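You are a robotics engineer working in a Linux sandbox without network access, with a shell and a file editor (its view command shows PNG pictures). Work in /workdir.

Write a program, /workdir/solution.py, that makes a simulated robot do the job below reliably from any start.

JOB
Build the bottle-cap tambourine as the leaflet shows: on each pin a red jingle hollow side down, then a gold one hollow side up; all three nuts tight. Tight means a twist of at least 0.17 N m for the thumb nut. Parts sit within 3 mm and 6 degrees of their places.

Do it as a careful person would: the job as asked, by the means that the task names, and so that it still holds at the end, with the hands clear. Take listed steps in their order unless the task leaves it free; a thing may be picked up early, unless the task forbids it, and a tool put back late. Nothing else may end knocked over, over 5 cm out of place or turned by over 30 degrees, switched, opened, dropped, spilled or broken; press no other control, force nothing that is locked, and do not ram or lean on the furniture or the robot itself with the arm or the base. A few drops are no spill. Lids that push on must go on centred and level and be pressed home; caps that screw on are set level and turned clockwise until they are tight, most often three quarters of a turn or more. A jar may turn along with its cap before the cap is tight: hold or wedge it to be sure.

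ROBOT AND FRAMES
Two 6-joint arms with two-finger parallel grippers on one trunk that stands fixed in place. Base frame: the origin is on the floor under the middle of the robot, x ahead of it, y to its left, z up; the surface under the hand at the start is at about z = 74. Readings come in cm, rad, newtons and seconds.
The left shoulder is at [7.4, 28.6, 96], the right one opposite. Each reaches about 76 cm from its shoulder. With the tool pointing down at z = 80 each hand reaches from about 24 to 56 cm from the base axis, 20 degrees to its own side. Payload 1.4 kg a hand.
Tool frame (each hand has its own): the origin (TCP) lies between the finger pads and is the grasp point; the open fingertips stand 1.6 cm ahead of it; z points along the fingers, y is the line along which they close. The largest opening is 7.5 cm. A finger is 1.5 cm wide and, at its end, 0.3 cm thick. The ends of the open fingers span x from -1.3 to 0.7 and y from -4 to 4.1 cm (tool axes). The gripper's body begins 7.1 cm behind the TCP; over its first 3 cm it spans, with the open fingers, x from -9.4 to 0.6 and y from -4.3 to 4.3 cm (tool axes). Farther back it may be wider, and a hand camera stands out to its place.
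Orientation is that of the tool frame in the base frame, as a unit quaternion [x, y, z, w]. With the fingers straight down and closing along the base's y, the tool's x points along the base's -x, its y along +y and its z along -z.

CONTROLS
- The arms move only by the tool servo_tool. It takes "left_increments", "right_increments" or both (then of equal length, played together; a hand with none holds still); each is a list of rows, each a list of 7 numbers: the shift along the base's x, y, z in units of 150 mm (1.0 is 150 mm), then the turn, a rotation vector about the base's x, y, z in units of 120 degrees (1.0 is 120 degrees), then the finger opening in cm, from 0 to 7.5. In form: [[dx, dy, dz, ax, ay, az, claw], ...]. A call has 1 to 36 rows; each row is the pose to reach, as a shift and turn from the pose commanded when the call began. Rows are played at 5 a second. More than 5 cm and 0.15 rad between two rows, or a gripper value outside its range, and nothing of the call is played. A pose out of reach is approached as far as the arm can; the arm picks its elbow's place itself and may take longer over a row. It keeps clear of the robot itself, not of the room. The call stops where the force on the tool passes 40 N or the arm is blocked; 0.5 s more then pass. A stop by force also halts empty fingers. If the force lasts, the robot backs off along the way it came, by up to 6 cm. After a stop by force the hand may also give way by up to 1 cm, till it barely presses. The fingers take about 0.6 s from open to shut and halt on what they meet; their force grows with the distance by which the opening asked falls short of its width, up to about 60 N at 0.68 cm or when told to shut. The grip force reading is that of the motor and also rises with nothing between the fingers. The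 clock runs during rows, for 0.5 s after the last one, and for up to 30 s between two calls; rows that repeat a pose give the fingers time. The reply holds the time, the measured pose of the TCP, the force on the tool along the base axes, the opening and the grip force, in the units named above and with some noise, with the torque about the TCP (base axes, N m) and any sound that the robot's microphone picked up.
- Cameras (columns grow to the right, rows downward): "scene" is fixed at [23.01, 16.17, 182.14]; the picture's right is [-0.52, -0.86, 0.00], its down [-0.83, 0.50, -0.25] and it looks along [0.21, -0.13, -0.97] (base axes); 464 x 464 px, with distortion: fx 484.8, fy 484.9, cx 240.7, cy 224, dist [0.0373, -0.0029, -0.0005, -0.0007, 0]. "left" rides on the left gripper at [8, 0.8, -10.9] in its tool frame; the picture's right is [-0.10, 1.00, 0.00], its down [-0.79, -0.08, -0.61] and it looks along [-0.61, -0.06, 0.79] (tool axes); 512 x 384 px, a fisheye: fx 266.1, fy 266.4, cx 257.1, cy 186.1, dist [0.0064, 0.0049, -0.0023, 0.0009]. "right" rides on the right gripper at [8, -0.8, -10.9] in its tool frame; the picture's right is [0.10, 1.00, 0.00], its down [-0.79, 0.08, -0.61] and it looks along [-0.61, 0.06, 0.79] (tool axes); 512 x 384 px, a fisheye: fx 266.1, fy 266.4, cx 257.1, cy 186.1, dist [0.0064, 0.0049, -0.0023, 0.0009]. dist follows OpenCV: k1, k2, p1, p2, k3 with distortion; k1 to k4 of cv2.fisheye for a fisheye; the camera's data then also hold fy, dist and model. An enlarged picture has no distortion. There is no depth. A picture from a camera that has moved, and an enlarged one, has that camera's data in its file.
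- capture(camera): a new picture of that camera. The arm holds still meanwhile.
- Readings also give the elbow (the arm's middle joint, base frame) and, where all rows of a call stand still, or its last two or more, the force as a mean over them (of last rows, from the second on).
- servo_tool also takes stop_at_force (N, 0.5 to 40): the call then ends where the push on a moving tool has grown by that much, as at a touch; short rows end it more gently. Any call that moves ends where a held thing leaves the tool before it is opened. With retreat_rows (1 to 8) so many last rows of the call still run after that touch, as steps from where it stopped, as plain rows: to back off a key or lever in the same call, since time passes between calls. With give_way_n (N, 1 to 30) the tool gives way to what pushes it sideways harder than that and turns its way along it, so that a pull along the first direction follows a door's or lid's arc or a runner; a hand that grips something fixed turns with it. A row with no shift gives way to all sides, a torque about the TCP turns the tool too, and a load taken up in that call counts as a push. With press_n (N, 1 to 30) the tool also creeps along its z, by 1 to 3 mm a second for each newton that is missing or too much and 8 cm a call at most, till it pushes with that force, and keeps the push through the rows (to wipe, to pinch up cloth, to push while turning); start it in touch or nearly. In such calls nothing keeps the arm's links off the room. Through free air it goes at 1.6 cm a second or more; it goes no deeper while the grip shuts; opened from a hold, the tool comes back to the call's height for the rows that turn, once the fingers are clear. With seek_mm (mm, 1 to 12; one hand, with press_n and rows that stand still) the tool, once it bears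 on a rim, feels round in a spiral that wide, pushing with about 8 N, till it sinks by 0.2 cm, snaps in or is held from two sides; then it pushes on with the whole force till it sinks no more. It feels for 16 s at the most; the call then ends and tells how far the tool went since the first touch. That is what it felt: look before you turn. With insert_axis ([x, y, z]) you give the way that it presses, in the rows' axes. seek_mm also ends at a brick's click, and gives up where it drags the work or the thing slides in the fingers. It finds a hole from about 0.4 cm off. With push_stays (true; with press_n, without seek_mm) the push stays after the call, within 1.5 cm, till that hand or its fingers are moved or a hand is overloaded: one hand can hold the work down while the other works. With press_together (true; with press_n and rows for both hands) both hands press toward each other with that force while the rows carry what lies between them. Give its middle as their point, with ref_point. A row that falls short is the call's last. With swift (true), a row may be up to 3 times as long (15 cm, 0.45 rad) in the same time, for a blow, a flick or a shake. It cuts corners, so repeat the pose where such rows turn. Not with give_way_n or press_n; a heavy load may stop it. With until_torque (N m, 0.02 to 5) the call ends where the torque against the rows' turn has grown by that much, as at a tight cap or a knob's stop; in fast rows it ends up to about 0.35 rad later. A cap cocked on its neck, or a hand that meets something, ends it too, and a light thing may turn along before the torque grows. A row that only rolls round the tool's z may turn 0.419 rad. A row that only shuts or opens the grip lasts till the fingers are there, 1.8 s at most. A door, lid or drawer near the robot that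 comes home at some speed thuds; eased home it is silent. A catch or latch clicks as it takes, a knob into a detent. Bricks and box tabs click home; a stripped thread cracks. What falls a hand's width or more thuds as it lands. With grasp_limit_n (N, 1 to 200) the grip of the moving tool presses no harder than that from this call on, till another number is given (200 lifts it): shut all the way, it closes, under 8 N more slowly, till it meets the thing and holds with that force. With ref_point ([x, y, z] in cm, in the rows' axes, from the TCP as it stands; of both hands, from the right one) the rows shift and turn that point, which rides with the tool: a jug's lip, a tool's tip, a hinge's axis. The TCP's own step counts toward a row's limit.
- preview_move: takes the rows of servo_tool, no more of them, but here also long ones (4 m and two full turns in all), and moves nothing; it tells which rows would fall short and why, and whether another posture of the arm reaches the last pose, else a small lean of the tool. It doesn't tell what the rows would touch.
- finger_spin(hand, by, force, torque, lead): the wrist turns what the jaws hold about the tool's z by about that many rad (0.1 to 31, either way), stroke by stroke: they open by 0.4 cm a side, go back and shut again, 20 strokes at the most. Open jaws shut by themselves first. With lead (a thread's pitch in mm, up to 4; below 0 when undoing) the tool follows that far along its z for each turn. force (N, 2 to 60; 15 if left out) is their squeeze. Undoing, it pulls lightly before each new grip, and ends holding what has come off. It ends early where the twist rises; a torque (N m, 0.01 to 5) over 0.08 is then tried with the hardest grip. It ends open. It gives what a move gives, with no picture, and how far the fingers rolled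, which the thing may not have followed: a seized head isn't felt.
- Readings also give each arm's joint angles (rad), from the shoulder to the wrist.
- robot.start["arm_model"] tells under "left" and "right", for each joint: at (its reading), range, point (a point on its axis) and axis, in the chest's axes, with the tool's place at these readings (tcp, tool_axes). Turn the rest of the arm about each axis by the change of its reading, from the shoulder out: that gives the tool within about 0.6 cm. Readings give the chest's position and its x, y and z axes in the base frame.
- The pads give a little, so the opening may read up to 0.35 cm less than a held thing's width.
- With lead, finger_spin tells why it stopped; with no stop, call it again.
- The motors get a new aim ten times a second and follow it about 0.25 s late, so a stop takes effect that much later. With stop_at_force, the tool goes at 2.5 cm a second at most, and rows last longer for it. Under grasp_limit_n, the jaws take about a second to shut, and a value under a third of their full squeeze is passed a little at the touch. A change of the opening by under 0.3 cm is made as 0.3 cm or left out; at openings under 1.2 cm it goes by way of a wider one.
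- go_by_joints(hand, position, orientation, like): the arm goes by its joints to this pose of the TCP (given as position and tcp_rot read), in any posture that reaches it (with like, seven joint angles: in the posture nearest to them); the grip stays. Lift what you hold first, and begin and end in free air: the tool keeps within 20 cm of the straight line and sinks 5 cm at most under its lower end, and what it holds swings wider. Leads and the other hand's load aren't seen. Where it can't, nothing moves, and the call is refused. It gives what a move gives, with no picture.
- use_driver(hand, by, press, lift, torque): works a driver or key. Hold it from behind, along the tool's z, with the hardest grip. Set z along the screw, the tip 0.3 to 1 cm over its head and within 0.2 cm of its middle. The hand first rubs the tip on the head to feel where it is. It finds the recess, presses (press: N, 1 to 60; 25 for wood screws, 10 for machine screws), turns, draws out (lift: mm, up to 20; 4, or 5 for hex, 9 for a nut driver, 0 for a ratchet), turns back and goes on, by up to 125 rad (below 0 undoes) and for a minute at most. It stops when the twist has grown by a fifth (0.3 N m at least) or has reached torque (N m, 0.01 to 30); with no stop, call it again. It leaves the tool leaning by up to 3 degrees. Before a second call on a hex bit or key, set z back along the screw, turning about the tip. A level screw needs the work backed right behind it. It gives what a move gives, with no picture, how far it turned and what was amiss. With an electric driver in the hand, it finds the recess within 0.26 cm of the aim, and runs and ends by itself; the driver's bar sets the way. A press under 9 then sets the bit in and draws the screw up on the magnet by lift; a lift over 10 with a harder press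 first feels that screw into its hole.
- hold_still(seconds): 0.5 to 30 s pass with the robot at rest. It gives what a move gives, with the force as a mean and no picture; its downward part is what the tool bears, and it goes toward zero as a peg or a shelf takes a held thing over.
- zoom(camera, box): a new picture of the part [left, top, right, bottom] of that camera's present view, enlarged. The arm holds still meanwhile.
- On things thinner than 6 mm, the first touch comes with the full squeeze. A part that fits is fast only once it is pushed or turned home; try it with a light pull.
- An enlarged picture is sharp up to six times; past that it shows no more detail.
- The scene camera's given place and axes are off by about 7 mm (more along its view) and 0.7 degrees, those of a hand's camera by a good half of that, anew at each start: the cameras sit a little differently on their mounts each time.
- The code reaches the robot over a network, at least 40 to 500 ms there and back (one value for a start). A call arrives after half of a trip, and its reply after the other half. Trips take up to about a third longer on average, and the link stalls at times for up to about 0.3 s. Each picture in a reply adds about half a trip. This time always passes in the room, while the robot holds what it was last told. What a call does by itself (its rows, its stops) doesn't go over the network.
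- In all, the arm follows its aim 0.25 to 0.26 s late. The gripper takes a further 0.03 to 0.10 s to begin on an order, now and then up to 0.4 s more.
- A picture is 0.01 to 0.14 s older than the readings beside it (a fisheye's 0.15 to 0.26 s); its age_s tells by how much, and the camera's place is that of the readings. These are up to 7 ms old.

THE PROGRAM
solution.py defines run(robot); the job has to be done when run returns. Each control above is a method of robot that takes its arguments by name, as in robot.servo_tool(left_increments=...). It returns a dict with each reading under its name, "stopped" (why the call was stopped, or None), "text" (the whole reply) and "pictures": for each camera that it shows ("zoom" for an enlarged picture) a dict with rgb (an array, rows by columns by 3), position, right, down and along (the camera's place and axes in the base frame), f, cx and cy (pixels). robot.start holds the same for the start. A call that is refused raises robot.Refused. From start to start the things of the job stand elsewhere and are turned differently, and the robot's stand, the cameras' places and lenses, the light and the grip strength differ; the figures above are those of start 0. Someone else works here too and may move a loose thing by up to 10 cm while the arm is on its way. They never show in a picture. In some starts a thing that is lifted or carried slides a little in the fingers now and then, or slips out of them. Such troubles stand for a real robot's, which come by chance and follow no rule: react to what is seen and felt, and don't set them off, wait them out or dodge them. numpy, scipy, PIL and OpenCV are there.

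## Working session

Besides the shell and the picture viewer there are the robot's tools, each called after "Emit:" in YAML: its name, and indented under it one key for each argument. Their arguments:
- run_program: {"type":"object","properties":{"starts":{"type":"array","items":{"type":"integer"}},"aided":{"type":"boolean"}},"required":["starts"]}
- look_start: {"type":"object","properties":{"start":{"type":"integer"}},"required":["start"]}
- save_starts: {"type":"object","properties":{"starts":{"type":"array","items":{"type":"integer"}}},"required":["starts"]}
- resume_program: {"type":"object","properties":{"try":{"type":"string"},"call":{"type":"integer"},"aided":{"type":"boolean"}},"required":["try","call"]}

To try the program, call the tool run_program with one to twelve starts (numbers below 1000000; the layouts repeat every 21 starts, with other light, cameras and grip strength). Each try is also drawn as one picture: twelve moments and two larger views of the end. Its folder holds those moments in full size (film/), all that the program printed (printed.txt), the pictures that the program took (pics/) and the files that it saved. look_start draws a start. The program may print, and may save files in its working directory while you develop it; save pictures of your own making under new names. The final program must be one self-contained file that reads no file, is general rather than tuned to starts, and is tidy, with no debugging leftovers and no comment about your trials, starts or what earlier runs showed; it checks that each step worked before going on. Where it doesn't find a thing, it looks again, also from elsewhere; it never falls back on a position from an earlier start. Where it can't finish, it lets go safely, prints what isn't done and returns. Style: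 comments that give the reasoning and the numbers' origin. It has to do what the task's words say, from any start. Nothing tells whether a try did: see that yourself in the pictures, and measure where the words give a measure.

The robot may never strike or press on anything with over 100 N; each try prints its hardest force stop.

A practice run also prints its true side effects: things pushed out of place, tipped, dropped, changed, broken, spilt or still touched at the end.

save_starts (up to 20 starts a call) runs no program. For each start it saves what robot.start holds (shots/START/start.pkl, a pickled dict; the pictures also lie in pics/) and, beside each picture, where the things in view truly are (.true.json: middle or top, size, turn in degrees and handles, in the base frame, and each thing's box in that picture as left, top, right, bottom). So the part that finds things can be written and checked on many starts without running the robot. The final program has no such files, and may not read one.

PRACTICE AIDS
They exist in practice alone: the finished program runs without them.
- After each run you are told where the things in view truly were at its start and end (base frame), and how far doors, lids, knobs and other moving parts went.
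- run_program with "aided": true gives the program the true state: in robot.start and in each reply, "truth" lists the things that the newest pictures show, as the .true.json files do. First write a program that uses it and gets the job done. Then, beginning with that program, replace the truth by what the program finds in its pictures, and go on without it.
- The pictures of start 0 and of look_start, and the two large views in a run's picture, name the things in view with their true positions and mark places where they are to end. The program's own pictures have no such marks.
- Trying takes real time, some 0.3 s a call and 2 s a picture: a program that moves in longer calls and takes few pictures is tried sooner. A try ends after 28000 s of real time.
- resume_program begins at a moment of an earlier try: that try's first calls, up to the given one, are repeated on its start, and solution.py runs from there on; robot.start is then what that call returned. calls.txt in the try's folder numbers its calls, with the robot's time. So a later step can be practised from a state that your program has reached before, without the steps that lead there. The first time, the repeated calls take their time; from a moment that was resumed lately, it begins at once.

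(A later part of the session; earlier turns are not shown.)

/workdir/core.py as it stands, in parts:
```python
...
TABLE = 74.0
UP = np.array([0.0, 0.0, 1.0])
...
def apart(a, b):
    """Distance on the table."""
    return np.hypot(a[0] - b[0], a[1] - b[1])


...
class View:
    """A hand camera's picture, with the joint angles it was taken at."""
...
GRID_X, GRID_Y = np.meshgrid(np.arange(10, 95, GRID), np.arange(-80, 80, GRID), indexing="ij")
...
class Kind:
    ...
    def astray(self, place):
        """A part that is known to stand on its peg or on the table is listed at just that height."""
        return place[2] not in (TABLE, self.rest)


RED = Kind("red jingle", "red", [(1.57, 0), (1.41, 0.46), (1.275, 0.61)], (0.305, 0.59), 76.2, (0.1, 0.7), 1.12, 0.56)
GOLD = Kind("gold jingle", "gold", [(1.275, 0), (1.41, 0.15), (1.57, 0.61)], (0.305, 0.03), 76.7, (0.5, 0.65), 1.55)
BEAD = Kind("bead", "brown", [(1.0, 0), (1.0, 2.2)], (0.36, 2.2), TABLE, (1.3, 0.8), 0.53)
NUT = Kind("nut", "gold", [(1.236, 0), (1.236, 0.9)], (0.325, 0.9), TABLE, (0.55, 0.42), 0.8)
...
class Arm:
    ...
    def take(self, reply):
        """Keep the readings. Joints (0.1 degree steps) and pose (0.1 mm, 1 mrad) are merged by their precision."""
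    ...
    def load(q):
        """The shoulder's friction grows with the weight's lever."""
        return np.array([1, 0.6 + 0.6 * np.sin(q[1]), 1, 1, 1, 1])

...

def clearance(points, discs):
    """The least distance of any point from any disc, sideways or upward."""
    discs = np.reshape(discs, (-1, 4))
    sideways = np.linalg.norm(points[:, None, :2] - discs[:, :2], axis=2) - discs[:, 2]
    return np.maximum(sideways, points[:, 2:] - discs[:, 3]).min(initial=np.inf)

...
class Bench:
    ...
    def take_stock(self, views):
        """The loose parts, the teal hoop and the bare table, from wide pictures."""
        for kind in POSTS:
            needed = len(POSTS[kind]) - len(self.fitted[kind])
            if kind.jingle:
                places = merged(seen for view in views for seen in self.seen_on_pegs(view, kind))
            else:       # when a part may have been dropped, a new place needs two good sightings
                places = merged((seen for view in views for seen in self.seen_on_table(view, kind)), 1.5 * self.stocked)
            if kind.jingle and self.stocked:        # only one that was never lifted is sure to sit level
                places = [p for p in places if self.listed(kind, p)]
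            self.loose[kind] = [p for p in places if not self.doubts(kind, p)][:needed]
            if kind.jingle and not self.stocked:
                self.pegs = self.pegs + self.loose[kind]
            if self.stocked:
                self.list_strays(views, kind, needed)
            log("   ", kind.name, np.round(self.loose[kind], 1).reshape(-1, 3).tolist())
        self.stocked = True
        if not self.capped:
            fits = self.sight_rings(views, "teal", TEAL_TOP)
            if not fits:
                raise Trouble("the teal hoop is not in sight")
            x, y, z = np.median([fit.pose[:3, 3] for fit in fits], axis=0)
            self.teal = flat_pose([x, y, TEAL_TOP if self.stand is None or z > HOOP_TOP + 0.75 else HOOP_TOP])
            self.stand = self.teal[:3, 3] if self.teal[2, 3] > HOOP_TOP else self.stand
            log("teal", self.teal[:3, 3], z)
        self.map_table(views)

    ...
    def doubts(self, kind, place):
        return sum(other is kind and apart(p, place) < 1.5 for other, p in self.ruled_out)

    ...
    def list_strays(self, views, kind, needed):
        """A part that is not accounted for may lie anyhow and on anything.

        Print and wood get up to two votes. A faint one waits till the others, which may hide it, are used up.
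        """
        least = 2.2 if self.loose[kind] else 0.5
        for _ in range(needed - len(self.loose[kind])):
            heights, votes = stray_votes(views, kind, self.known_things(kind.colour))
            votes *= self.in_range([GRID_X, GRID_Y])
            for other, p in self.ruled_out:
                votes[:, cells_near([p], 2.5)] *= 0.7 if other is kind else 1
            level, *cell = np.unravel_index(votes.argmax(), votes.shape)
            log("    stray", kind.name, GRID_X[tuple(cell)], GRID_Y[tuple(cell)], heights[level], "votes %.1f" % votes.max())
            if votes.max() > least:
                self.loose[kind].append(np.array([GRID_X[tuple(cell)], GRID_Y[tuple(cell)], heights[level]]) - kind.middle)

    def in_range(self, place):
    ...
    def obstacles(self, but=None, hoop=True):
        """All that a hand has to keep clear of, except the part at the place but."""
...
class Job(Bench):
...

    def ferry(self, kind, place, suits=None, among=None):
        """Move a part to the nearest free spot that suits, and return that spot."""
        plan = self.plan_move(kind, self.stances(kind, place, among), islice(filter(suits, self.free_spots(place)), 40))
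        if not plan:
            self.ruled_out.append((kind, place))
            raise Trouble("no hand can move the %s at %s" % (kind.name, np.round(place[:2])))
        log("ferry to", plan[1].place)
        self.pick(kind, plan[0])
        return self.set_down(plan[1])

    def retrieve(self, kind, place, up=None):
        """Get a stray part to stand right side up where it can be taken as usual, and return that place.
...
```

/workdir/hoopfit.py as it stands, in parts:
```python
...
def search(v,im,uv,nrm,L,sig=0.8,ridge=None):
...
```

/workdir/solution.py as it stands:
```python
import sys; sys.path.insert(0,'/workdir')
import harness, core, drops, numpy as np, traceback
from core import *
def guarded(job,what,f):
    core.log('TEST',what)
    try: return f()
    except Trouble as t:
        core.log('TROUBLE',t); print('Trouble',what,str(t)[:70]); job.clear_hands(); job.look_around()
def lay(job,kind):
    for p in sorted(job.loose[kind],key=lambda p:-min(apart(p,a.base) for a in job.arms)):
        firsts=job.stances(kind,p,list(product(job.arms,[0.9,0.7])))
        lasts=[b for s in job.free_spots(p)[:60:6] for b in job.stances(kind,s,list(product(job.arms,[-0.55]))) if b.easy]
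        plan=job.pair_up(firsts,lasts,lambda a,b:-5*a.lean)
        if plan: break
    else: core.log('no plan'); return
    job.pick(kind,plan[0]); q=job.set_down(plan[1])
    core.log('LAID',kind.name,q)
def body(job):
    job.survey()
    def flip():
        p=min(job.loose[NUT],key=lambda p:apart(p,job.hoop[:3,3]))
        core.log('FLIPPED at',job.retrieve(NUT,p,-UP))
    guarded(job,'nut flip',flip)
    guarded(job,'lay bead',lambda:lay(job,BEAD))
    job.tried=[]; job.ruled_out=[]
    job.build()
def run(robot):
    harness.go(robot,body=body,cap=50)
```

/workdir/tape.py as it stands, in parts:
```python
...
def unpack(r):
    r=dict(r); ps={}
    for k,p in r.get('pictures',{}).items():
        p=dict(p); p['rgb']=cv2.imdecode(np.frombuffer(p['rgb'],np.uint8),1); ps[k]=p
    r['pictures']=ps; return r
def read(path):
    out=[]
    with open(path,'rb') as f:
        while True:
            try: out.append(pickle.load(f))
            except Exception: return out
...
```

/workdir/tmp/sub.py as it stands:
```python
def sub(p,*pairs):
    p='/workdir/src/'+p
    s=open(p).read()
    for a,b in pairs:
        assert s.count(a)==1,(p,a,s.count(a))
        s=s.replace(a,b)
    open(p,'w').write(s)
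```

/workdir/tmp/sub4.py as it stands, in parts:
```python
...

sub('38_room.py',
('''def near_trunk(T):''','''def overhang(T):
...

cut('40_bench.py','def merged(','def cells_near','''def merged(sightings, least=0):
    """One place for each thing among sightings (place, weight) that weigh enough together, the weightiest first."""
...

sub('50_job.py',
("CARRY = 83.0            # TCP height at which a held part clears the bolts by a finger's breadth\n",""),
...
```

```bash
cd /workdir && for s in 209 210 211; do echo "== $s"; grep -v "hoop \[\|  red jingle\|  gold jingle\|teal \[\|grip off\|aimed\|miss \[\|turns \|checkpoint\|to post\|held \[\| down \[\|red jingle\|gold jingle\|width\|^  \|^Trace\|^Value\|^$\|bolt \[\|misfits\|   nut \[\|   bead \[" runs/037_start$s/log.txt | cut -c1-150; done; grep -n "def stray_votes" -A32 src/20_vision.py
```

```text
== 209
[42] TEST nut flip
[51]    examined nut 3 voted [29.5 12.  74.8] fit [29.51 12.12 74.61] axis [0.03 0.   1.  ] share 0.60
[51] tip left lean -0.55 0.9 roll -1.0 0.0 cost 1.0 0.9 [35. -5. 74.] t 125.8
[53]    again [-0.18  0.08  0.  ] share 1.00
[73]    examined nut 4 voted [35.  -5.5 75.3] fit [34.99 -5.79 75.32] axis [ 0.63 -0.77 -0.02] share 0.71
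[74] tip left lean 0.0 0.9 roll 0.0 0.0 cost 0.0 0.9 [35. -5. 74.] t 186.0
[76]    again [-0.14 -0.13  0.05] share 0.90
[96]    examined nut 4 voted [35.  -5.  74.3] fit [35.07 -4.95 74.59] axis [0.01 0.   1.  ] share 0.63
[96] FLIPPED at [35.07 -4.95 74.  ]
[96] TEST lay bead
[97] bead from [30.56 54.52 74.  ] left lean 0.9 roll 0.5 t 260.3
[99]    found bead 1 [ 0.03 -0.36  0.09] share 1.00
[108] LAID bead [32.5 22.5 74. ]
[108] work place [42.   0.  74.9] 1
[110] ferry to [ 30. -10.  74.]
[110] nut from [35.07 -4.95 74.  ] right lean 0.0 roll 0.0 t 291.1
[112]    found nut 1 [-0.01  0.05  0.02] share 0.87
[122] slide [-5.07 -6.17] -0 left share 1.0 t 326.7
[319] bead from [33.36 10.8  74.  ] right lean 0.1 roll 0.0 t 824.5
[321]    found bead 1 [0.02 0.16 0.26] share 0.93
[336]    found bead 1 [ 0.06  0.11 -0.09] share 0.77
[338] bead from [32.5 22.5 74. ] left lean 0.3 roll 0.0 t 392.8
[340]    found bead 1 [-0.42  0.39  0.14] share 0.35
[340] TROUBLE ['a bead'] no bead stands at [32. 22.] 
[374]     stray bead 32.0 23.0 75.3 votes 4.2
[378] bead from [28.71 44.51 74.  ] left lean 0.4 roll 0.5 t 906.9
[380]    found bead 1 [ 0.11 -0.17  0.14] share 1.00
[400]    found bead 1 [ 0.1  -0.24 -0.04] share 0.84
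[409]    examined bead 3 voted [32.5 22.5 74.8] fit [32.5  22.83 74.89] axis [ 0.96 -0.29 -0.01] share 0.58
[409] tip left lean -0.55 0.9 roll -0.0 0.0 cost 0.6 0.9 [42.5 17.5 74. ] t 1032.2
[411]    again [-0.16 -0.03  0.02] share 0.99
[430]    examined bead 4 voted [42.5 17.5 75.8] fit [42.68 17.43 75.1 ] axis [ 0.01 -0.    1.  ] share 0.52
[430] bead from [42.68 17.43 74.  ] left lean 0.0 roll 0.0 t 1089.6
[432]    found bead 1 [-0.16 -0.1   0.05] share 0.88
[452]    found bead 1 [ 0.06 -0.11 -0.03] share 0.81
[452] teal t 1145.2
[485] nut from [28.66 -3.75 74.  ] right lean 0.0 roll 1.0 t 964.0
[487]    found nut 1 [0.19 0.2  0.09] share 0.68
[500]    found nut 1 [-0.    0.03 -0.01] share 0.83
[504]    found nut 1 [0.08 0.02 0.09] share 0.75
[511]    found nut 1 [-0.15  0.02  0.1 ] share 0.71
[518]    found nut 1 [-0.12 -0.06  0.08] share 0.69
[525]    found nut 1 [-0.24 -0.19  0.09] share 0.67
[532]    found nut 1 [-0.19  0.08  0.12] share 0.68
[539]    found nut 1 [-0.19 -0.18  0.1 ] share 0.65
[546]    found nut 1 [-0.39  0.02  0.13] share 0.69
[553]    found nut 1 [-0.34 -0.24  0.14] share 0.64
[560]    found nut 1 [-0.27 -0.    0.14] share 0.63
[569]    hold 0 [ 0.23 -0.32 -0.16] [0.9, 1.4, 7.7]
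[574]    found nut 1 [-0.08 -0.23  0.11] share 0.67
[582]    found nut 1 [ 0.05 -0.2   0.1 ] share 0.65
[590]    found nut 1 [-0.05 -0.03  0.03] share 0.62
[592] CAP
== 210
[42] TEST nut flip
[50]    examined nut 3 voted [ 31.  -14.   74.8] fit [ 30.76 -14.04  74.65] axis [-0.02 -0.01  1.  ] share 0.43
[51] tip right lean -0.55 0.9 roll 0.0 0.0 cost 0.6 0.9 [32.5  0.  74. ] t 110.0
[53]    again [-0.02 -0.09 -0.07] share 0.99
[75]    examined nut 4 voted [33.   0.5 75.3] fit [33.06  0.77 75.38] axis [-0.68 -0.73 -0.  ] share 0.64
[77] tip right lean 0.0 0.9 roll -0.0 0.0 cost 0.0 0.9 [32.5  0.  74. ] t 166.9
[79]    again [-0.03 -0.06 -0.04] share 0.88
[100]    examined nut 4 voted [32.5  0.  74.8] fit [32.34  0.26 74.66] axis [-0. -0.  1.] share 0.74
[100] FLIPPED at [32.34  0.26 74.  ]
[100] TEST lay bead
[101] bead from [37.82 18.47 74.  ] left lean 0.9 roll 0.5 t 257.2
[103]    found bead 1 [-0.07 -0.14  0.06] share 0.89
[113] LAID bead [32.5 35.  74. ]
[113] work place [45.  -4.  74.9] 0
[113] slide [-6.56 -6.4 ] 0 left share 1.0 t 292.4
[306] bead from [33.73 28.51 74.  ] left lean 0.5 roll 0.5 t 328.6
[308]    found bead 1 [ 0.03 -0.07  0.15] share 1.00
[325]    found bead 1 [-0.11  0.03  0.04] share 0.83
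[326] bead from [32.5 35.  74. ] left lean 0.1 roll 0.0 t 748.6
[328]    found bead 1 [-0.74  0.18  0.31] share 0.26
[328] TROUBLE ['a bead'] no bead stands at [32. 35.] 
[362]     stray bead 72.5 -10.0 77.8 votes 4.9
[364] TROUBLE ['a bead'] no hand can look at the bead at [ 72. -10.] 
[398]     stray bead 50.5 0.0 74.8 votes 4.8
[407]    examined bead 4 voted [51.  -5.5 75.3] fit [51.67 -6.79 73.84] axis [-0.37  0.57  0.73] share 0.05
[407] TROUBLE ['a bead'] no bead lies at [50.  0.] 
[440]     stray bead 51.5 -4.5 74.8 votes 3.6
[448]    examined bead 4 voted [50.5 -5.5 74.8] fit [49.71 -5.27 75.3 ] axis [-0.5  -0.37  0.78] share 0.07
[448] TROUBLE ['a bead'] no bead lies at [52. -4.] 
[482]     stray bead 35.5 -1.5 74.3 votes 3.8
[492]    examined bead 4 voted [38.5  3.5 74.8] fit [39.26  3.94 74.36] axis [-0.51 -0.51  0.69] share 0.09
[492] TROUBLE ['a bead'] no bead lies at [36. -2.] 
[526]     stray bead 42.0 -12.5 74.3 votes 3.9
[535]    examined bead 4 voted [ 41.  -12.5  75.3] fit [ 41.64 -12.4   74.61] axis [ 0.96 -0.28  0.08] share 0.09
[535] TROUBLE ['a bead'] no bead lies at [ 42. -12.] 
[569]     stray bead 32.0 35.5 75.3 votes 3.5
[571] bead from [29.74 42.87 74.  ] left lean 0.0 roll 0.0 t 1218.1
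[573]    found bead 1 [ 0.06 -0.18  0.23] share 0.91
[590]    found bead 1 [-0.01 -0.04 -0.03] share 0.84
[599]    examined bead 3 voted [32.  35.5 75.3] fit [31.98 35.28 75.08] axis [ 0.98  0.19 -0.  ] share 0.73
[599] tip left lean -0.55 0.7 roll -0.0 0.0 cost 0.6 0.7 [40. 35. 74.] t 1320.5
[601]    again [-0.09 -0.02  0.04] share 1.00
[620]    examined bead 4 voted [39.5 35.  75.3] fit [39.54 34.99 75.28] axis [ 0.   -0.01  1.  ] share 0.76
[620] bead from [39.54 34.99 74.  ] left lean 0.2 roll 0.0 t 1374.0
[622]    found bead 1 [-0.01 -0.1   0.14] share 0.92
[636]    found bead 1 [ 0.03  0.   -0.06] share 0.85
[636] teal t 1415.1
[666] slide [0. 0.] 24 right share 1.0 t 1268.2
[676] nut from [32.26  0.25 74.  ] right lean 0.0 roll 1.5 t 1495.8
[679]    found nut 0 [ 0. -0.  0.] share 0.00
[679] TROUBLE ['a nut'] no nut stands at [32.  0.] 
[715] nut from [27.46 -2.32 74.  ] right lean 0.1 roll 0.0 t 1583.3
[717]    found nut 1 [ 0.15 -0.03  0.31] share 0.80
[729]    BLOCKED
[746] CAP
== 211
[42] TEST nut flip
[48]    examined nut 2 voted [ 25.5 -14.   74.8] fit [ 25.3  -14.08  74.52] axis [-0.   -0.01  1.  ] share 0.84
[48] tip right lean -0.55 0.9 roll 0.0 0.5 cost 0.6 1.1 [32.5 -5.  74. ] t 105.1
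[50]    again [-0.14 -0.06  0.06] share 1.00
[55]    ARM stopped in row 7 (right hand): the held thing left the tool; the commanded pose is now the measured one []
[55] TROUBLE stopped in row 7 (right hand): the held thing left the tool; the commanded pose is now the measured one
[93]     stray nut 25.0 -7.5 75.3 votes 3.7
[93] TEST lay bead
[95] bead from [30.53  1.05 74.  ] left lean 0.9 roll 0.0 t 175.4
[97]    found bead 1 [-0.17 -0.16  0.33] share 0.86
[107] LAID bead [32.5 32.5 74. ]
[107] work place [46.  -6.  74.9] 0
[108] slide [-2.58  2.6 ] 0 right share 1.0 t 225.3
[303] bead from [25.99 11.79 74.  ] left lean 0.0 roll 0.0 t 260.5
[305]    found bead 1 [-0.06 -0.05  0.2 ] share 0.91
[321]    found bead 1 [-0.02 -0.08 -0.05] share 0.66
[323] bead from [27.98 20.06 74.  ] right lean 0.4 roll 0.0 t 680.4
[325]    found bead 1 [0.12 0.21 0.52] share 0.98
[339]    found bead 1 [0.06 0.07 0.01] share 0.89
[341] bead from [32.5 32.5 74. ] left lean 0.5 roll 0.5 t 723.7
[343]    found bead 1 [-0.03 -0.17 -0.03] share 0.40
[343] TROUBLE ['a bead'] no bead stands at [32. 32.] 
[377]     stray nut 25.0 -7.5 75.3 votes 3.8
[377] TROUBLE ['a bead'] no hand can move the bead at [ 49. -13.] 
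[411]     stray bead 67.0 -18.0 77.8 votes 4.2
[411]     stray nut 25.0 -7.5 75.3 votes 3.0
[419]    examined bead 4 voted [ 66.5 -21.   78.3] fit [ 66.8  -20.86  78.85] axis [0.76 0.28 0.59] share 0.14
[419] TROUBLE ['a bead'] no bead lies at [ 67. -18.] 
[453]     stray bead 52.5 -8.0 74.8 votes 4.2
[453]     stray nut 25.0 -7.5 75.3 votes 3.7
[461]    examined bead 4 voted [52.5 -8.  74.3] fit [53.19 -7.58 73.24] axis [-0.06 -0.45  0.89] share 0.07
[461] TROUBLE ['a bead'] no bead lies at [52. -8.] 
[495]     stray bead 47.5 2.0 74.8 votes 3.6
[495]     stray nut 25.0 -7.5 75.3 votes 3.8
[504]    examined bead 4 voted [47.   2.5 74.8] fit [46.93  2.85 74.18] axis [0.19 0.9  0.41] share 0.07
[504] TROUBLE ['a bead'] no bead lies at [48.  2.] 
[537]     stray bead 32.5 32.5 75.3 votes 4.0
[537]     stray nut 25.0 -7.5 75.3 votes 2.9
[547]    examined bead 3 voted [32.5 32.5 75.3] fit [32.62 32.54 74.9 ] axis [ 0.83  0.56 -0.01] share 0.63
[547] tip left lean -0.55 0.9 roll 0.5 0.0 cost 0.8 0.9 [50. 40. 74.] t 1199.9
[549]    again [-0.35 -0.16 -0.17] share 0.97
[566]    examined bead 4 voted [50.  40.  74.8] fit [49.82 40.12 75.14] axis [0. 0. 1.] share 0.43
[566] bead from [49.82 40.12 74.  ] left lean 0.5 roll 0.0 t 1248.2
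[568]    found bead 1 [-0.08 -0.13 -0.22] share 0.92
[588]    found bead 1 [ 0.04 -0.02 -0.02] share 0.81
[588] teal t 1299.2
[617] slide [0. 0.] -19 right share 1.0 t 1186.1
[634]    examined nut 2 voted [25.  -7.5 75.3] fit [25.13 -7.51 75.45] axis [-0.98 -0.17  0.  ] share 0.86
[636] tip right lean -0.3 0.9 roll -0.7 0.0 cost 0.6 0.9 [32.5  5.  74. ] t 1390.5
[638]    again [-0.08 -0.12 -0.07] share 0.90
[660]    examined nut 4 voted [33.   5.5 74.8] fit [32.98  5.45 74.81] axis [ 0.27 -0.05  0.96] share 0.28
[660] TROUBLE ['a nut'] no nut lies at [32.  5.] 
[693] nut from [32.91  5.59 74.  ] right lean 0.0 roll 0.0 t 1520.8
[695]    found nut 1 [0.04 0.21 0.2 ] share 0.81
[709]    BLOCKED
[724]    found nut 1 [0.   0.08 0.01] share 0.86
[728]    found nut 1 [-0.03 -0.01  0.09] share 0.81
[735]    found nut 1 [0.08 0.13 0.1 ] share 0.75
[739] CAP
431:def stray_votes(views, kind, known):
432-    """For each height and cell, how many views show a patch of a kind's colour and size there that no known thing explains.
433-
434-    A known thing is an upright cylinder: (foot, radius, height). Returns the heights and the votes.
435-    """
436-    r = np.hypot(*np.meshgrid(*[np.arange(-3.5, 3.6, GRID)] * 2)) - kind.radius
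437-    inside, around = r < -0.2, (r > 0.7) & (r < 1.7)
438-    kernel = (inside / inside.sum() - around / around.sum()).astype(np.float32)
439-    heights = TABLE + np.arange(0.3, 5, 0.5)
440-    votes = np.zeros((len(heights), *GRID_X.shape), np.float32)
441-    for view in views:
442-        image = view.layer(kind.colour).copy()
443-        for foot, radius, high in known:
444-            uv = view.project(foot + np.vstack([circle(radius + 0.3, z, 12)[0] for z in (-0.4, high + 0.4)]))
445-            if np.abs(uv).max() < 3000:     # else it is beside or behind a zoom's field
446-                cv2.fillConvexPoly(image, cv2.convexHull(uv.round().astype(np.int32)), 0)
447-        votes += [from_above(view, image, z) for z in heights]
448-    return heights, np.array([cv2.filter2D(level, -1, kernel) for level in votes])
```

```bash
cd /workdir/tmp && cp -r ../src src_before_plausible && cat > e.py <<'EOF'
from sub import sub
sub('50_job.py',
('''    def ferry(self, kind, place, suits=None, among=None):
''','''    def ferry(self, kind, place, suits=lambda spot: True, among=None):
'''))
sub('38_room.py',
('''def clearance(points, discs):
    """The least distance of any point from any disc, sideways or upward."""
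''','''def clearance(points, discs, axis=None):
    """The least distance of any point (with axis=1, of each) from any disc, sideways or upward."""
'''),
('''.min(initial=np.inf)''','''.min(axis, initial=np.inf)'''))
sub('40_bench.py',
('''            self.loose[kind] = [p for p in places if not self.doubts(kind, p)][:needed]
''','''            # One that did not seem to stand there, and still shows, has probably fallen over: it is listed as astray.
            self.loose[kind] = [p + 0.1 * self.doubts(kind, p) * UP for p in places if self.doubts(kind, p) < 2][:needed]
'''),
('''        """A part that is not accounted for may lie anyhow and on anything.

        Print and wood get up to two votes. A faint one waits till the others, which may hide it, are used up.
        """
''','''        """A part that is not accounted for may lie anyhow and on anything, but neither in the air nor in the wood.

        Print and shadows mostly get up to two votes. A faint one waits till the others, which may hide it, are used up.
        """
'''),
('''            level, *cell = np.unravel_index(votes.argmax(), votes.shape)
            log("    stray", kind.name, GRID_X[tuple(cell)], GRID_Y[tuple(cell)], heights[level], "votes %.1f" % votes.max())
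            if votes.max() > least:
                self.loose[kind].append(np.array([GRID_X[tuple(cell)], GRID_Y[tuple(cell)], heights[level]]) - kind.middle)
''','''            level, i, j = np.unravel_index(np.argsort(-votes, axis=None)[:3000], votes.shape)
            middles = np.c_[GRID_X[i, j], GRID_Y[i, j], heights[level]]
            air = np.minimum(heights[level] - TABLE, clearance(middles, self.obstacles(), axis=1))
            scores = votes[level, i, j] * (min(kind.radius, kind.high / 2) - 0.35 < air) * (air < kind.radius + 0.5)
            log("    stray", kind.name, middles[scores.argmax()], "votes %.1f" % scores.max(), "unchecked", middles[0], "%.1f" % votes.max())
            if scores.max() > least:
                self.loose[kind].append(middles[scores.argmax()] - kind.middle)
'''))
EOF
python3 e.py && cd .. && ./build.sh && python3 final.py && ls runs/037_start208/ck_* | tr '\n' ' '; grep -c "stray" runs/03[34]*/log.txt runs/032*/log.txt; cat > tmp/t.py <<'EOF'
"""replay each look_around's sweep of a run through list_strays"""
import sys; sys.path.insert(0,'/workdir')
import harness, core, numpy as np, glob, re, tape, pickle
from core import *
d='/workdir/runs/'+sys.argv[1]
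recs=tape.read(d+'/tape.pkl')
log=open(d+'/log.txt').read()
cks=sorted(int(re.search(r'ck_(\d+)',f).group(1)) for f in glob.glob(d+'/ck_[0-9]*.pkl'))
for call,kind in [(int(a),b) for a,b in re.findall(r'\[(\d+)\] +stray (\w+)',log)][:int(sys.argv[2])]:
    after=[c for c in cks if c>=call]
    if not after: continue
    job=harness.load(d+'/ck_%d.pkl'%after[0],None)
    kind={'bead':BEAD,'nut':NUT,'red':RED,'gold':GOLD}[kind]
    views=[]
    for i in range(call,max(0,call-45),-1):
        name,kw,rep=recs[i]
        if name=='capture' and len(views)<12:
            arm=job.left if kw['camera']=='left' else job.right
            rep=tape.unpack(rep); arm.take(rep); views.append(View(arm,rep['pictures'][arm.name]))
    job.ruled_out=[]
    job.loose[kind]=[p for p in job.loose[kind] if not kind.astray(p)]
    core.log=lambda *w:print(call,*w)
    job.list_strays(views,kind,len(job.loose[kind])+4)
    print()
EOF
for s in 208 210 211; do ./py tmp/t.py 037_start$s 2; done
```

```text
undefined set()
unused set()
unused attrs set()
2047 lines; longest 125 over 125: 0
runs/037_start208/ck_150.pkl runs/037_start208/ck_172.pkl runs/037_start208/ck_188.pkl runs/037_start208/ck_213.pkl runs/037_start208/ck_231.pkl runs/037_start208/ck_248.pkl runs/037_start208/ck_263.pkl runs/037_start208/ck_280.pkl runs/037_start208/ck_299.pkl runs/037_start208/ck_316.pkl runs/037_start208/ck_333.pkl runs/037_start208/ck_337.pkl runs/037_start208/ck_377.pkl runs/037_start208/ck_419.pkl runs/037_start208/ck_455.pkl runs/037_start208/ck_510.pkl runs/037_start208/ck_560.pkl runs/037_start208/ck_595.pkl runs/037_start208/ck_627.pkl runs/037_start208/ck_637.pkl runs/037_start208/ck_672.pkl runs/037_start208/ck_706.pkl runs/037_start208/ck_start.pkl runs/033_start201/log.txt:4
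runs/033_start202/log.txt:9
runs/033_start203/log.txt:23
runs/033_start204/log.txt:0
runs/033_start205/log.txt:24
runs/033_start206/log.txt:26
runs/034_start202/log.txt:3
runs/034_start204/log.txt:4
runs/034_start205/log.txt:4
runs/034_start206/log.txt:1
runs/032_start191/log.txt:0
runs/032_start192/log.txt:5
runs/032_start193/log.txt:10
runs/032_start194/log.txt:0
runs/032_start195/log.txt:0
runs/032_start196/log.txt:10
runs/032_start197/log.txt:5
runs/032_start198/log.txt:6
runs/032_start199/log.txt:10
runs/032_start200/log.txt:9Traceback (most recent call last):
  File "/workdir/tmp/t.py", line 19, in <module>
    rep=tape.unpack(rep); arm.take(rep); views.append(View(arm,rep['pictures'][arm.name]))
                          ~~~~~~~~^^^^^
  File "/workdir/core.py", line 678, in take
    self.width = reply[n + "_width"]
                 ~~~~~^^^^^^^^^^^^^^
KeyError: 'right_width'
Traceback (most recent call last):
  File "/workdir/tmp/t.py", line 19, in <module>
    rep=tape.unpack(rep); arm.take(rep); views.append(View(arm,rep['pictures'][arm.name]))
                          ~~~~~~~~^^^^^
  File "/workdir/core.py", line 678, in take
    self.width = reply[n + "_width"]
                 ~~~~~^^^^^^^^^^^^^^
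KeyError: 'right_width'
Traceback (most recent call last):
  File "/workdir/tmp/t.py", line 19, in <module>
    rep=tape.unpack(rep); arm.take(rep); views.append(View(arm,rep['pictures'][arm.name]))
                          ~~~~~~~~^^^^^
  File "/workdir/core.py", line 678, in take
    self.width = reply[n + "_width"]
                 ~~~~~^^^^^^^^^^^^^^
KeyError: 'right_width'
```

```bash
cd /workdir && python3 - <<'EOF'
s=open('tmp/t.py').read()
s=s.replace("rep=tape.unpack(rep); arm.take(rep);","rep=tape.unpack(rep); arm.take(next(r[2] for r in recs[i::-1] if 'right_width' in r[2]));")
s=s.replace("    views=[]\n","    views=[]; job.left.other,job.right.other=job.right,job.left\n")
open('tmp/t.py','w').write(s)
EOF
for s in 208 210 211; do ./py tmp/t.py 037_start$s 2; done
```

```text
371     stray bead [34.5 27.5 75.3] votes 5.8 unchecked [34.5 27.5 75.3] 5.8
371     stray bead [76.  -3.5 74.8] votes 3.2 unchecked [71.  -6.5 77.8] 5.5
371     stray bead [50.5 -4.5 76.3] votes 2.3 unchecked [51.5 -6.  74.8] 3.8
371     stray bead [ 75.  -10.5  75.3] votes 2.1 unchecked [70.   9.  77.8] 3.6

411     stray bead [34.5 28.  75.3] votes 5.8 unchecked [34.5 28.  75.3] 5.8
411     stray bead [52.5 -4.  76.3] votes 2.3 unchecked [71.  -6.5 77.8] 4.7
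411     stray bead [50.5 -6.  75.3] votes 2.7 unchecked [51.5 -6.  74.8] 4.8
411     stray bead [76.  -3.  74.8] votes 2.3 unchecked [71.  -6.5 77.8] 4.7

362     stray bead [31.5 35.5 75.3] votes 4.0 unchecked [ 72.5 -10.   77.8] 4.9
362     stray bead [50.  -2.  76.8] votes 3.0 unchecked [ 72.5 -10.   77.8] 4.9
362     stray bead [50.  -6.  76.3] votes 2.9 unchecked [ 72.5 -10.   77.8] 4.9
362     stray bead [ 76.5 -14.   75.3] votes 2.7 unchecked [ 72.5 -10.   77.8] 4.9

398     stray bead [31.5 35.5 75.3] votes 4.7 unchecked [50.5  0.  74.8] 4.8
398     stray bead [50.5 -2.  76.8] votes 3.1 unchecked [50.5  0.  74.8] 4.8
398     stray bead [49.   0.  75.8] votes 3.3 unchecked [50.   0.5 75.3] 5.3
398     stray bead [ 40.5 -13.5  76.8] votes 2.8 unchecked [ 72.5 -10.   77.8] 4.8

93     stray nut [25.  -7.5 75.3] votes 3.7 unchecked [25.  -7.5 75.3] 3.7
93     stray nut [ 70.  -32.   74.8] votes 1.3 unchecked [ 66.5 -32.   77.3] 1.7
93     stray nut [ 70.  -32.   74.8] votes 1.3 unchecked [ 66.5 -32.   77.3] 1.7
93     stray nut [ 70.  -32.   74.8] votes 1.3 unchecked [ 66.5 -32.   77.3] 1.7

377     stray nut [25.  -7.5 75.3] votes 3.8 unchecked [25.  -7.5 75.3] 3.8
377     stray nut [ 69.5 -32.5  75.3] votes 1.7 unchecked [ 66.5 -32.   77.3] 2.1
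377     stray nut [ 69.5 -32.5  75.3] votes 1.7 unchecked [ 66.5 -32.   77.3] 2.1
377     stray nut [ 69.5 -32.5  75.3] votes 1.7 unchecked [ 66.5 -32.   77.3] 2.1
```

```bash
cd /workdir && ls runs/033_start20[1356]/ck_* runs/032_start19[369]/ck_* | tr '\n' ' '; cat runs/033_start203/solution.py; grep -h "stray\|examined\|DROPPED" runs/033_start203/log.txt runs/033_start205/log.txt | cut -c1-130 | head -60
```

```text
runs/032_start193/ck_116.pkl runs/032_start193/ck_start.pkl runs/032_start196/ck_91.pkl runs/032_start196/ck_start.pkl runs/032_start199/ck_119.pkl runs/032_start199/ck_start.pkl runs/033_start201/ck_118.pkl runs/033_start201/ck_177.pkl runs/033_start201/ck_185.pkl runs/033_start201/ck_262.pkl runs/033_start201/ck_271.pkl runs/033_start201/ck_322.pkl runs/033_start201/ck_331.pkl runs/033_start201/ck_365.pkl runs/033_start201/ck_373.pkl runs/033_start201/ck_451.pkl runs/033_start201/ck_64.pkl runs/033_start201/ck_73.pkl runs/033_start201/ck_start.pkl runs/033_start203/ck_144.pkl runs/033_start203/ck_153.pkl runs/033_start203/ck_196.pkl runs/033_start203/ck_229.pkl runs/033_start203/ck_265.pkl runs/033_start203/ck_308.pkl runs/033_start203/ck_316.pkl runs/033_start203/ck_365.pkl runs/033_start203/ck_373.pkl runs/033_start203/ck_407.pkl runs/033_start203/ck_450.pkl runs/033_start203/ck_485.pkl runs/033_start203/ck_519.pkl runs/033_start203/ck_527.pkl runs/033_start203/ck_54.pkl runs/033_start203/ck_576.pkl runs/033_start203/ck_626.pkl runs/033_start203/ck_63.pkl runs/033_start203/ck_692.pkl runs/033_start203/ck_start.pkl runs/033_start205/ck_109.pkl runs/033_start205/ck_201.pkl runs/033_start205/ck_357.pkl runs/033_start205/ck_518.pkl runs/033_start205/ck_526.pkl runs/033_start205/ck_53.pkl runs/033_start205/ck_584.pkl runs/033_start205/ck_594.pkl runs/033_start205/ck_61.pkl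 runs/033_start205/ck_650.pkl runs/033_start205/ck_659.pkl runs/033_start205/ck_701.pkl runs/033_start205/ck_743.pkl runs/033_start205/ck_785.pkl runs/033_start205/ck_827.pkl runs/033_start205/ck_835.pkl runs/033_start205/ck_901.pkl runs/033_start205/ck_start.pkl runs/033_start206/ck_217.pkl runs/033_start206/ck_282.pkl runs/033_start206/ck_318.pkl runs/033_start206/ck_369.pkl runs/033_start206/ck_377.pkl runs/033_start206/ck_425.pkl runs/033_start206/ck_478.pkl runs/033_start206/ck_488.pkl runs/033_start206/ck_53.pkl runs/033_start206/ck_538.pkl runs/033_start206/ck_547.pkl runs/033_start206/ck_591.pkl runs/033_start206/ck_62.pkl runs/033_start206/ck_634.pkl runs/033_start206/ck_677.pkl runs/033_start206/ck_720.pkl runs/033_start206/ck_728.pkl runs/033_start206/ck_806.pkl runs/033_start206/ck_start.pkl import sys; sys.path.insert(0,'/workdir')
import harness, core, drops, numpy as np, traceback
from core import *
def attempt(job,fn,done,first=True,n=4):
    for i in range(n):
        try:
            if i or first: job.clear_hands(); job.look_around()
            if not done(): fn()
            core.log('OK after',i,'t',job.left.reply['t'],job.right.reply['t']); job.tried=[]
            return True
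        except Exception as t:
            core.log('TROUBLE',t,'' if isinstance(t,Trouble) else traceback.format_exc()); print('Trouble',str(t)[:80])
        finally: core.checkpoint(job)
    core.log('GAVE UP'); print('GAVE UP')
def body(job):
    rng=np.random.default_rng(int(abs(job.left.q0).sum()*1e4))
    job.survey(); attempt(job,job.bring_hoop_near,lambda:False,False)
    pins=list(rng.permutation(PINS)); bolt=int(rng.choice(BOLTS))
    for kind,k in ((RED,pins[0]),(GOLD,pins[0]),(BEAD,bolt),(NUT,0),(RED,pins[1])):
        k=int(k)
        try: drops.drop(job,kind,rng,k=k,share=rng.uniform(0.25,0.9))
        except Trouble as t: core.log('TROUBLE in drop',t)
        core.checkpoint(job)
        if kind is NUT:
            def fn():
                if len(job.loose[NUT])<3: raise Trouble('nut missing')
                for p in list(job.loose[NUT]):
                    if NUT.astray(p): job.retrieve(NUT,p)
            attempt(job,fn,lambda:False)
        else: attempt(job,lambda:job.fit_part(kind,k),lambda:k in job.fitted[kind])
def run(robot):
    harness.go(robot,body=body,cap=40)
[62] DROPPED red jingle row 9 of 12 [51.13 -7.77 83.  ]
[97]     stray red jingle 53.5 -7.5 74.8 votes 6.3
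[105]    examined red jingle 4 voted [53.5 -7.5 74.8] fit [53.37 -7.8  74.94] axis [ 0.24 -0.27  0.93] share 0.50
[127]    examined red jingle 4 voted [ 37.5 -15.   74.3] fit [ 37.49 -14.71  74.52] axis [-0.   -0.02  1.  ] share 0.51
[152] DROPPED gold jingle row 6 of 13 [ 54.13 -20.12  83.  ]
[187]     stray gold jingle 68.0 36.5 76.3 votes 1.3
[196]    examined gold jingle 4 voted [70.5 37.  74.3] fit [69.4  37.22 75.16] axis [0.56 0.35 0.75] share 0.12
[229]     stray gold jingle 79.5 -5.0 77.8 votes 1.1
[263]     stray gold jingle 79.5 -10.0 77.8 votes 1.0
[299]     stray gold jingle 69.5 38.5 75.3 votes 1.0
[308]    examined gold jingle 4 voted [71.5 33.  74.3] fit [70.55 33.43 74.87] axis [ 0.71 -0.    0.71] share 0.15
[315] DROPPED bead row 13 of 21 [54.68 14.45 83.  ]
[349]     stray gold jingle 83.0 -8.5 75.8 votes 0.9
[372] DROPPED nut row 9 of 18 [ 61.54 -20.34  83.02]
[407]     stray gold jingle 61.5 -25.5 74.8 votes 4.5
[407]     stray nut 80.0 -5.0 77.8 votes 1.5
[441]     stray gold jingle 61.5 -25.5 74.8 votes 7.5
[441]     stray nut 68.0 36.5 76.3 votes 1.5
[450]    examined nut 4 voted [69.  31.  75.8] fit [68.08 31.62 76.63] axis [ 0.52 -0.25  0.82] share 0.14
[483]     stray gold jingle 61.5 -25.5 74.8 votes 5.3
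[483]     stray nut 80.5 -10.0 77.3 votes 1.4
[519]     stray gold jingle 61.5 -25.5 74.8 votes 4.5
[519]     stray nut 80.0 -5.0 77.8 votes 1.0
[526] DROPPED red jingle row 4 of 16 [ 48.46 -18.82  83.  ]
[561]     stray red jingle 48.0 -23.0 76.3 votes 2.2
[561]     stray gold jingle 61.5 -25.5 74.8 votes 7.4
[561]     stray nut 52.5 -24.5 75.3 votes 1.2
[569]    examined red jingle 4 voted [ 48.5 -22.5  75.8] fit [ 48.41 -22.22  75.75] axis [ 0. -0.  1.] share 0.48
[611]     stray red jingle 50.0 -21.5 74.8 votes 4.9
[611]     stray gold jingle 61.5 -25.5 74.8 votes 5.2
[611]     stray nut 79.5 -10.0 77.8 votes 1.0
[619]    examined red jingle 4 voted [ 49.5 -22.   75.8] fit [ 49.45 -21.91  75.65] axis [ 0.02 -0.01  1.  ] share 0.50
[663]     stray red jingle 36.5 -22.5 74.8 votes 5.6
[663]     stray gold jingle 61.5 -25.5 74.8 votes 4.4
[663]     stray nut 51.5 -23.5 77.8 votes 1.2
[673]    examined red jingle 4 voted [ 36.5 -22.5  74.3] fit [ 36.93 -22.41  74.42] axis [0.   0.02 1.  ] share 0.49
[60] DROPPED red jingle row 9 of 11 [ 47.97 -14.32  82.28]
[95]     stray red jingle 48.5 -17.0 74.8 votes 6.7
[103]    examined red jingle 4 voted [ 49.  -17.   74.8] fit [ 48.53 -17.09  74.86] axis [-0.15  0.34 -0.93] share 0.58
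[148]     stray red jingle 51.0 -19.0 74.3 votes 7.7
[156]    examined red jingle 4 voted [ 51.  -19.5  74.3] fit [ 50.94 -19.14  74.35] axis [ 0.02 -0.   -1.  ] share 0.48
[176]    examined red jingle 4 voted [ 40.  -22.5  74.3] fit [ 39.81 -22.66  74.33] axis [ 0.02  0.01 -1.  ] share 0.64
[196]    examined red jingle 4 voted [ 39.5 -22.5  74.8] fit [ 39.93 -22.5   74.36] axis [ 0.02  0.01 -1.  ] share 0.65
[236]     stray red jingle 48.0 -19.5 74.3 votes 6.5
[244]    examined red jingle 4 voted [ 48.  -19.5  74.8] fit [ 48.25 -19.16  74.23] axis [-0.01 -0.03 -1.  ] share 0.59
[264]    examined red jingle 4 voted [ 40.  -22.5  74.3] fit [ 39.82 -22.67  74.26] axis [-0.02 -0.03 -1.  ] share 0.49
[284]    examined red jingle 4 voted [ 40.  -22.5  74.8] fit [ 39.81 -22.34  74.35] axis [ 0.03  0.01 -1.  ] share 0.65
[305]    examined red jingle 4 voted [ 40.  -22.5  74.3] fit [ 39.99 -22.47  74.34] axis [ 0.03  0.01 -1.  ] share 0.57
[325]    examined red jingle 4 voted [ 39.5 -22.5  74.8] fit [ 39.74 -22.5   74.4 ] axis [ 0.03  0.   -1.  ] share 0.58
[345]    examined red jingle 4 voted [ 39.5 -22.5  74.8] fit [ 39.89 -22.45  74.23] axis [ 0.03  0.04 -1.  ] share 0.52
[392]     stray red jingle 39.5 -22.5 74.3 votes 5.6
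[401]    examined red jingle 4 voted [ 40.  -22.5  74.3] fit [ 39.97 -22.37  74.28] axis [-0.01 -0.05 -1.  ] share 0.58
[422]    examined red jingle 4 voted [ 40.  -22.5  74.3] fit [ 39.94 -22.41  74.26] axis [-0.   -0.02 -1.  ] share 0.48
[445]    examined red jingle 4 voted [ 40.  -23.   74.3] fit [ 40.07 -22.84  74.36] axis [-0.03 -0.02 -1.  ] share 0.52
[466]    examined red jingle 4 voted [ 41.  -22.   74.3] fit [ 40.79 -22.23  74.37] axis [ 0.01  0.02 -1.  ] share 0.58
[486]    examined red jingle 4 voted [ 40.  -22.5  74.8] fit [ 39.9  -22.43  74.4 ] axis [ 0.04  0.01 -1.  ] share 0.59
[506]    examined red jingle 4 voted [ 39.5 -22.5  74.8] fit [ 39.77 -22.46  74.38] axis [ 0.01  0.04 -1.  ] share 0.70
[525] DROPPED gold jingle row 4 of 11 [ 51.22 -27.68  83.  ]
[560]     stray red jingle 39.5 -22.5 74.8 votes 6.0
[560]     stray gold jingle 53.5 -30.0 76.3 votes 1.4
```

```bash
cd /workdir && sed -i 's/len(job.loose\[kind\])+4)/len(job.loose[kind])+1)/; s/^    print()$//' tmp/t.py && for s in 201 203 205 206; do echo == $s; ./py tmp/t.py 033_start$s 30 | awk '$(NF)>2.2'; done 2>&1 | cut -c1-130
```

```text
== 201
153     stray red jingle [58.  -7.  74.3] votes 7.4 unchecked [58.  -7.  74.3] 7.4
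407     stray red jingle [49.  -9.5 74.8] votes 3.7 unchecked [49.  -9.5 74.8] 3.7
== 203
97     stray red jingle [53.5 -8.  74.8] votes 4.3 unchecked [53.5 -8.  74.8] 4.3
407     stray gold jingle [ 61.5 -25.5  74.8] votes 4.5 unchecked [ 61.5 -25.5  74.8] 4.5
441     stray gold jingle [ 61.5 -25.5  74.8] votes 7.5 unchecked [ 61.5 -25.5  74.8] 7.5
483     stray gold jingle [ 61.5 -25.5  74.8] votes 5.3 unchecked [ 61.5 -25.5  74.8] 5.3
519     stray gold jingle [ 61.5 -25.5  74.8] votes 4.5 unchecked [ 61.5 -25.5  74.8] 4.5
561     stray gold jingle [ 61.5 -25.5  74.8] votes 7.4 unchecked [ 61.5 -25.5  74.8] 7.4
611     stray red jingle [ 49.5 -22.   75.8] votes 6.0 unchecked [ 49.5 -22.   75.8] 6.0
611     stray gold jingle [ 61.5 -25.5  74.8] votes 5.2 unchecked [ 61.5 -25.5  74.8] 5.2
663     stray red jingle [ 36.5 -22.5  74.8] votes 5.6 unchecked [ 36.5 -22.5  74.8] 5.6
663     stray gold jingle [ 61.5 -25.5  74.8] votes 4.4 unchecked [ 61.5 -25.5  74.8] 4.4
== 205
95     stray red jingle [ 48.5 -17.   74.8] votes 6.7 unchecked [ 48.5 -17.   74.8] 6.7
148     stray red jingle [ 51.  -19.   74.3] votes 7.7 unchecked [ 51.  -19.   74.3] 7.7
236     stray red jingle [ 48.  -19.5  74.3] votes 6.5 unchecked [ 48.  -19.5  74.3] 6.5
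560     stray red jingle [ 39.5 -22.5  74.8] votes 6.0 unchecked [ 39.5 -22.5  74.8] 6.0
627     stray red jingle [ 39.5 -22.5  74.3] votes 5.7 unchecked [ 39.5 -22.5  74.3] 5.7
627     stray gold jingle [ 50.5 -32.5  75.8] votes 4.9 unchecked [ 50.5 -32.5  75.8] 4.9
693     stray red jingle [ 39.5 -22.5  74.3] votes 5.7 unchecked [ 39.5 -22.5  74.3] 5.7
693     stray gold jingle [ 42.  -19.   74.3] votes 5.7 unchecked [ 42.  -19.   74.3] 5.7
693     stray nut [ 51.  -33.   75.3] votes 5.0 unchecked [ 51.  -33.   75.3] 5.0
735     stray red jingle [ 39.5 -22.5  74.8] votes 6.1 unchecked [ 39.5 -22.5  74.8] 6.1
735     stray gold jingle [ 41.5 -19.   74.8] votes 5.2 unchecked [ 41.5 -19.   74.8] 5.2
735     stray nut [ 50.5 -32.5  76.3] votes 6.6 unchecked [ 50.5 -32.5  76.3] 6.6
777     stray red jingle [ 39.5 -22.5  74.3] votes 5.7 unchecked [ 39.5 -22.5  74.3] 5.7
777     stray gold jingle [ 42.  -19.   74.3] votes 5.1 unchecked [ 42.  -19.   74.3] 5.1
777     stray nut [ 51.  -33.   75.3] votes 4.6 unchecked [ 51.  -33.   75.3] 4.6
819     stray red jingle [ 39.5 -22.5  74.3] votes 5.7 unchecked [ 39.5 -22.5  74.3] 5.7
819     stray gold jingle [ 41.5 -19.5  74.8] votes 5.8 unchecked [ 41.5 -19.5  74.8] 5.8
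819     stray nut [ 51.  -33.   75.3] votes 5.2 unchecked [ 51.  -33.   75.3] 5.2
869     stray red jingle [ 51.5 -23.   74.3] votes 7.9 unchecked [ 51.5 -23.   74.3] 7.9
869     stray red jingle [ 51.5 -23.   74.3] votes 7.9 unchecked [ 51.5 -23.   74.3] 7.9
869     stray gold jingle [ 41.5 -19.   74.8] votes 5.2 unchecked [ 41.5 -19.   74.8] 5.2
869     stray nut [ 50.5 -33.   75.8] votes 6.6 unchecked [ 50.5 -33.   75.8] 6.6
== 206
252     stray red jingle [ 35.  -22.5  74.3] votes 5.2 unchecked [ 35.  -22.5  74.3] 5.2
315     stray red jingle [27.5 46.  75.3] votes 3.7 unchecked [27.5 46.  75.3] 3.7
351     stray red jingle [ 45.5 -13.5  75.8] votes 7.2 unchecked [ 45.  -13.5  75.8] 7.2
411     stray red jingle [27.5 46.  74.8] votes 3.3 unchecked [27.5 46.  74.8] 3.3
411     stray gold jingle [43.5 -6.  75.3] votes 7.7 unchecked [43.5 -6.  75.3] 7.7
461     stray red jingle [27.5 46.  75.3] votes 3.6 unchecked [27.5 46.  75.3] 3.6
461     stray gold jingle [43.5 -6.  75.3] votes 5.9 unchecked [44.  -6.  74.8] 6.2
521     stray red jingle [27.5 46.  75.3] votes 3.2 unchecked [27.5 46.  75.3] 3.2
521     stray gold jingle [43.5 -6.  75.3] votes 6.5 unchecked [44.  -6.  74.8] 6.8
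582     stray red jingle [27.5 46.  74.8] votes 3.3 unchecked [27.5 46.  74.8] 3.3
582     stray gold jingle [48.  -7.  74.3] votes 6.2 unchecked [48.  -7.  74.3] 6.2
582     stray nut [43.5 -5.5 75.3] votes 7.9 unchecked [43.5 -5.5 75.3] 7.9
625     stray red jingle [27.5 46.  75.3] votes 3.7 unchecked [27.5 46.  75.3] 3.7
625     stray gold jingle [47.5 -7.5 74.3] votes 4.8 unchecked [47.5 -7.5 74.3] 4.8
625     stray nut [43.5 -6.  75.3] votes 6.1 unchecked [43.5 -6.  74.8] 6.2
668     stray red jingle [27.5 46.  75.3] votes 3.1 unchecked [27.5 46.  75.3] 3.1
668     stray gold jingle [48.  -7.  74.3] votes 6.3 unchecked [48.  -7.  74.3] 6.3
668     stray nut [43.5 -6.  75.3] votes 7.0 unchecked [44.  -6.  74.8] 7.0
711     stray red jingle [27.5 46.  74.8] votes 3.3 unchecked [27.5 46.  74.8] 3.3
711     stray gold jingle [48.  -7.  74.3] votes 6.1 unchecked [48.  -7.  74.3] 6.1
711     stray nut [43.5 -5.5 75.3] votes 7.9 unchecked [43.5 -5.5 75.3] 7.9
762     stray red jingle [47.   3.  75.3] votes 6.4 unchecked [47.   3.  74.8] 7.2
762     stray red jingle [47.   3.  75.3] votes 6.4 unchecked [47.   3.  74.8] 7.2
762     stray gold jingle [48.  -7.  74.3] votes 4.4 unchecked [48.  -7.  74.3] 4.4
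762     stray nut [43.5 -6.  75.3] votes 6.2 unchecked [44.  -6.  74.8] 6.2
```

```bash
cd /workdir && python3 - <<'EOF'
s=open('solution.py').read()
s=s.replace("""        core.log('FLIPPED at',job.retrieve(NUT,p,-UP))
""","""        q=job.retrieve(NUT,p,-UP); core.log('FLIPPED at',q)
        for o in job.loose[NUT]:
            if o is not q: job.ruled_out.append((NUT,o))
""")
s=s.replace("job.tried=[]; job.ruled_out=[]\n","""job.tried=[]
    keep=[(k,p) for k,p in job.ruled_out if k is NUT and min(apart(p,o) for o in job.loose[NUT])<0.01]
    job.ruled_out=[]
    whole=Job.steps_left
    def steps(self):
        st=[x for x in whole(self) if 'jingle' not in x[0]]
        if st and st[0][0]=='a nut' and keep: self.ruled_out+=keep; keep.clear()
        return [] if st and st[0][0]=='tightening a nut' else st
    Job.steps_left=steps
""").replace("cap=50","cap=36")
open('solution.py','w').write(s)
EOF
tail -28 solution.py
```

```text
        firsts=job.stances(kind,p,list(product(job.arms,[0.9,0.7])))
        lasts=[b for s in job.free_spots(p)[:60:6] for b in job.stances(kind,s,list(product(job.arms,[-0.55]))) if b.easy]
        plan=job.pair_up(firsts,lasts,lambda a,b:-5*a.lean)
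        if plan: break
    else: core.log('no plan'); return
    job.pick(kind,plan[0]); q=job.set_down(plan[1])
    core.log('LAID',kind.name,q)
def body(job):
    job.survey()
    def flip():
        p=min(job.loose[NUT],key=lambda p:apart(p,job.hoop[:3,3]))
        q=job.retrieve(NUT,p,-UP); core.log('FLIPPED at',q)
        for o in job.loose[NUT]:
            if o is not q: job.ruled_out.append((NUT,o))
    guarded(job,'nut flip',flip)
    guarded(job,'lay bead',lambda:lay(job,BEAD))
    job.tried=[]
    keep=[(k,p) for k,p in job.ruled_out if k is NUT and min(apart(p,o) for o in job.loose[NUT])<0.01]
    job.ruled_out=[]
    whole=Job.steps_left
    def steps(self):
        st=[x for x in whole(self) if 'jingle' not in x[0]]
        if st and st[0][0]=='a nut' and keep: self.ruled_out+=keep; keep.clear()
        return [] if st and st[0][0]=='tightening a nut' else st
    Job.steps_left=steps
    job.build()
def run(robot):
    harness.go(robot,body=body,cap=36)
```

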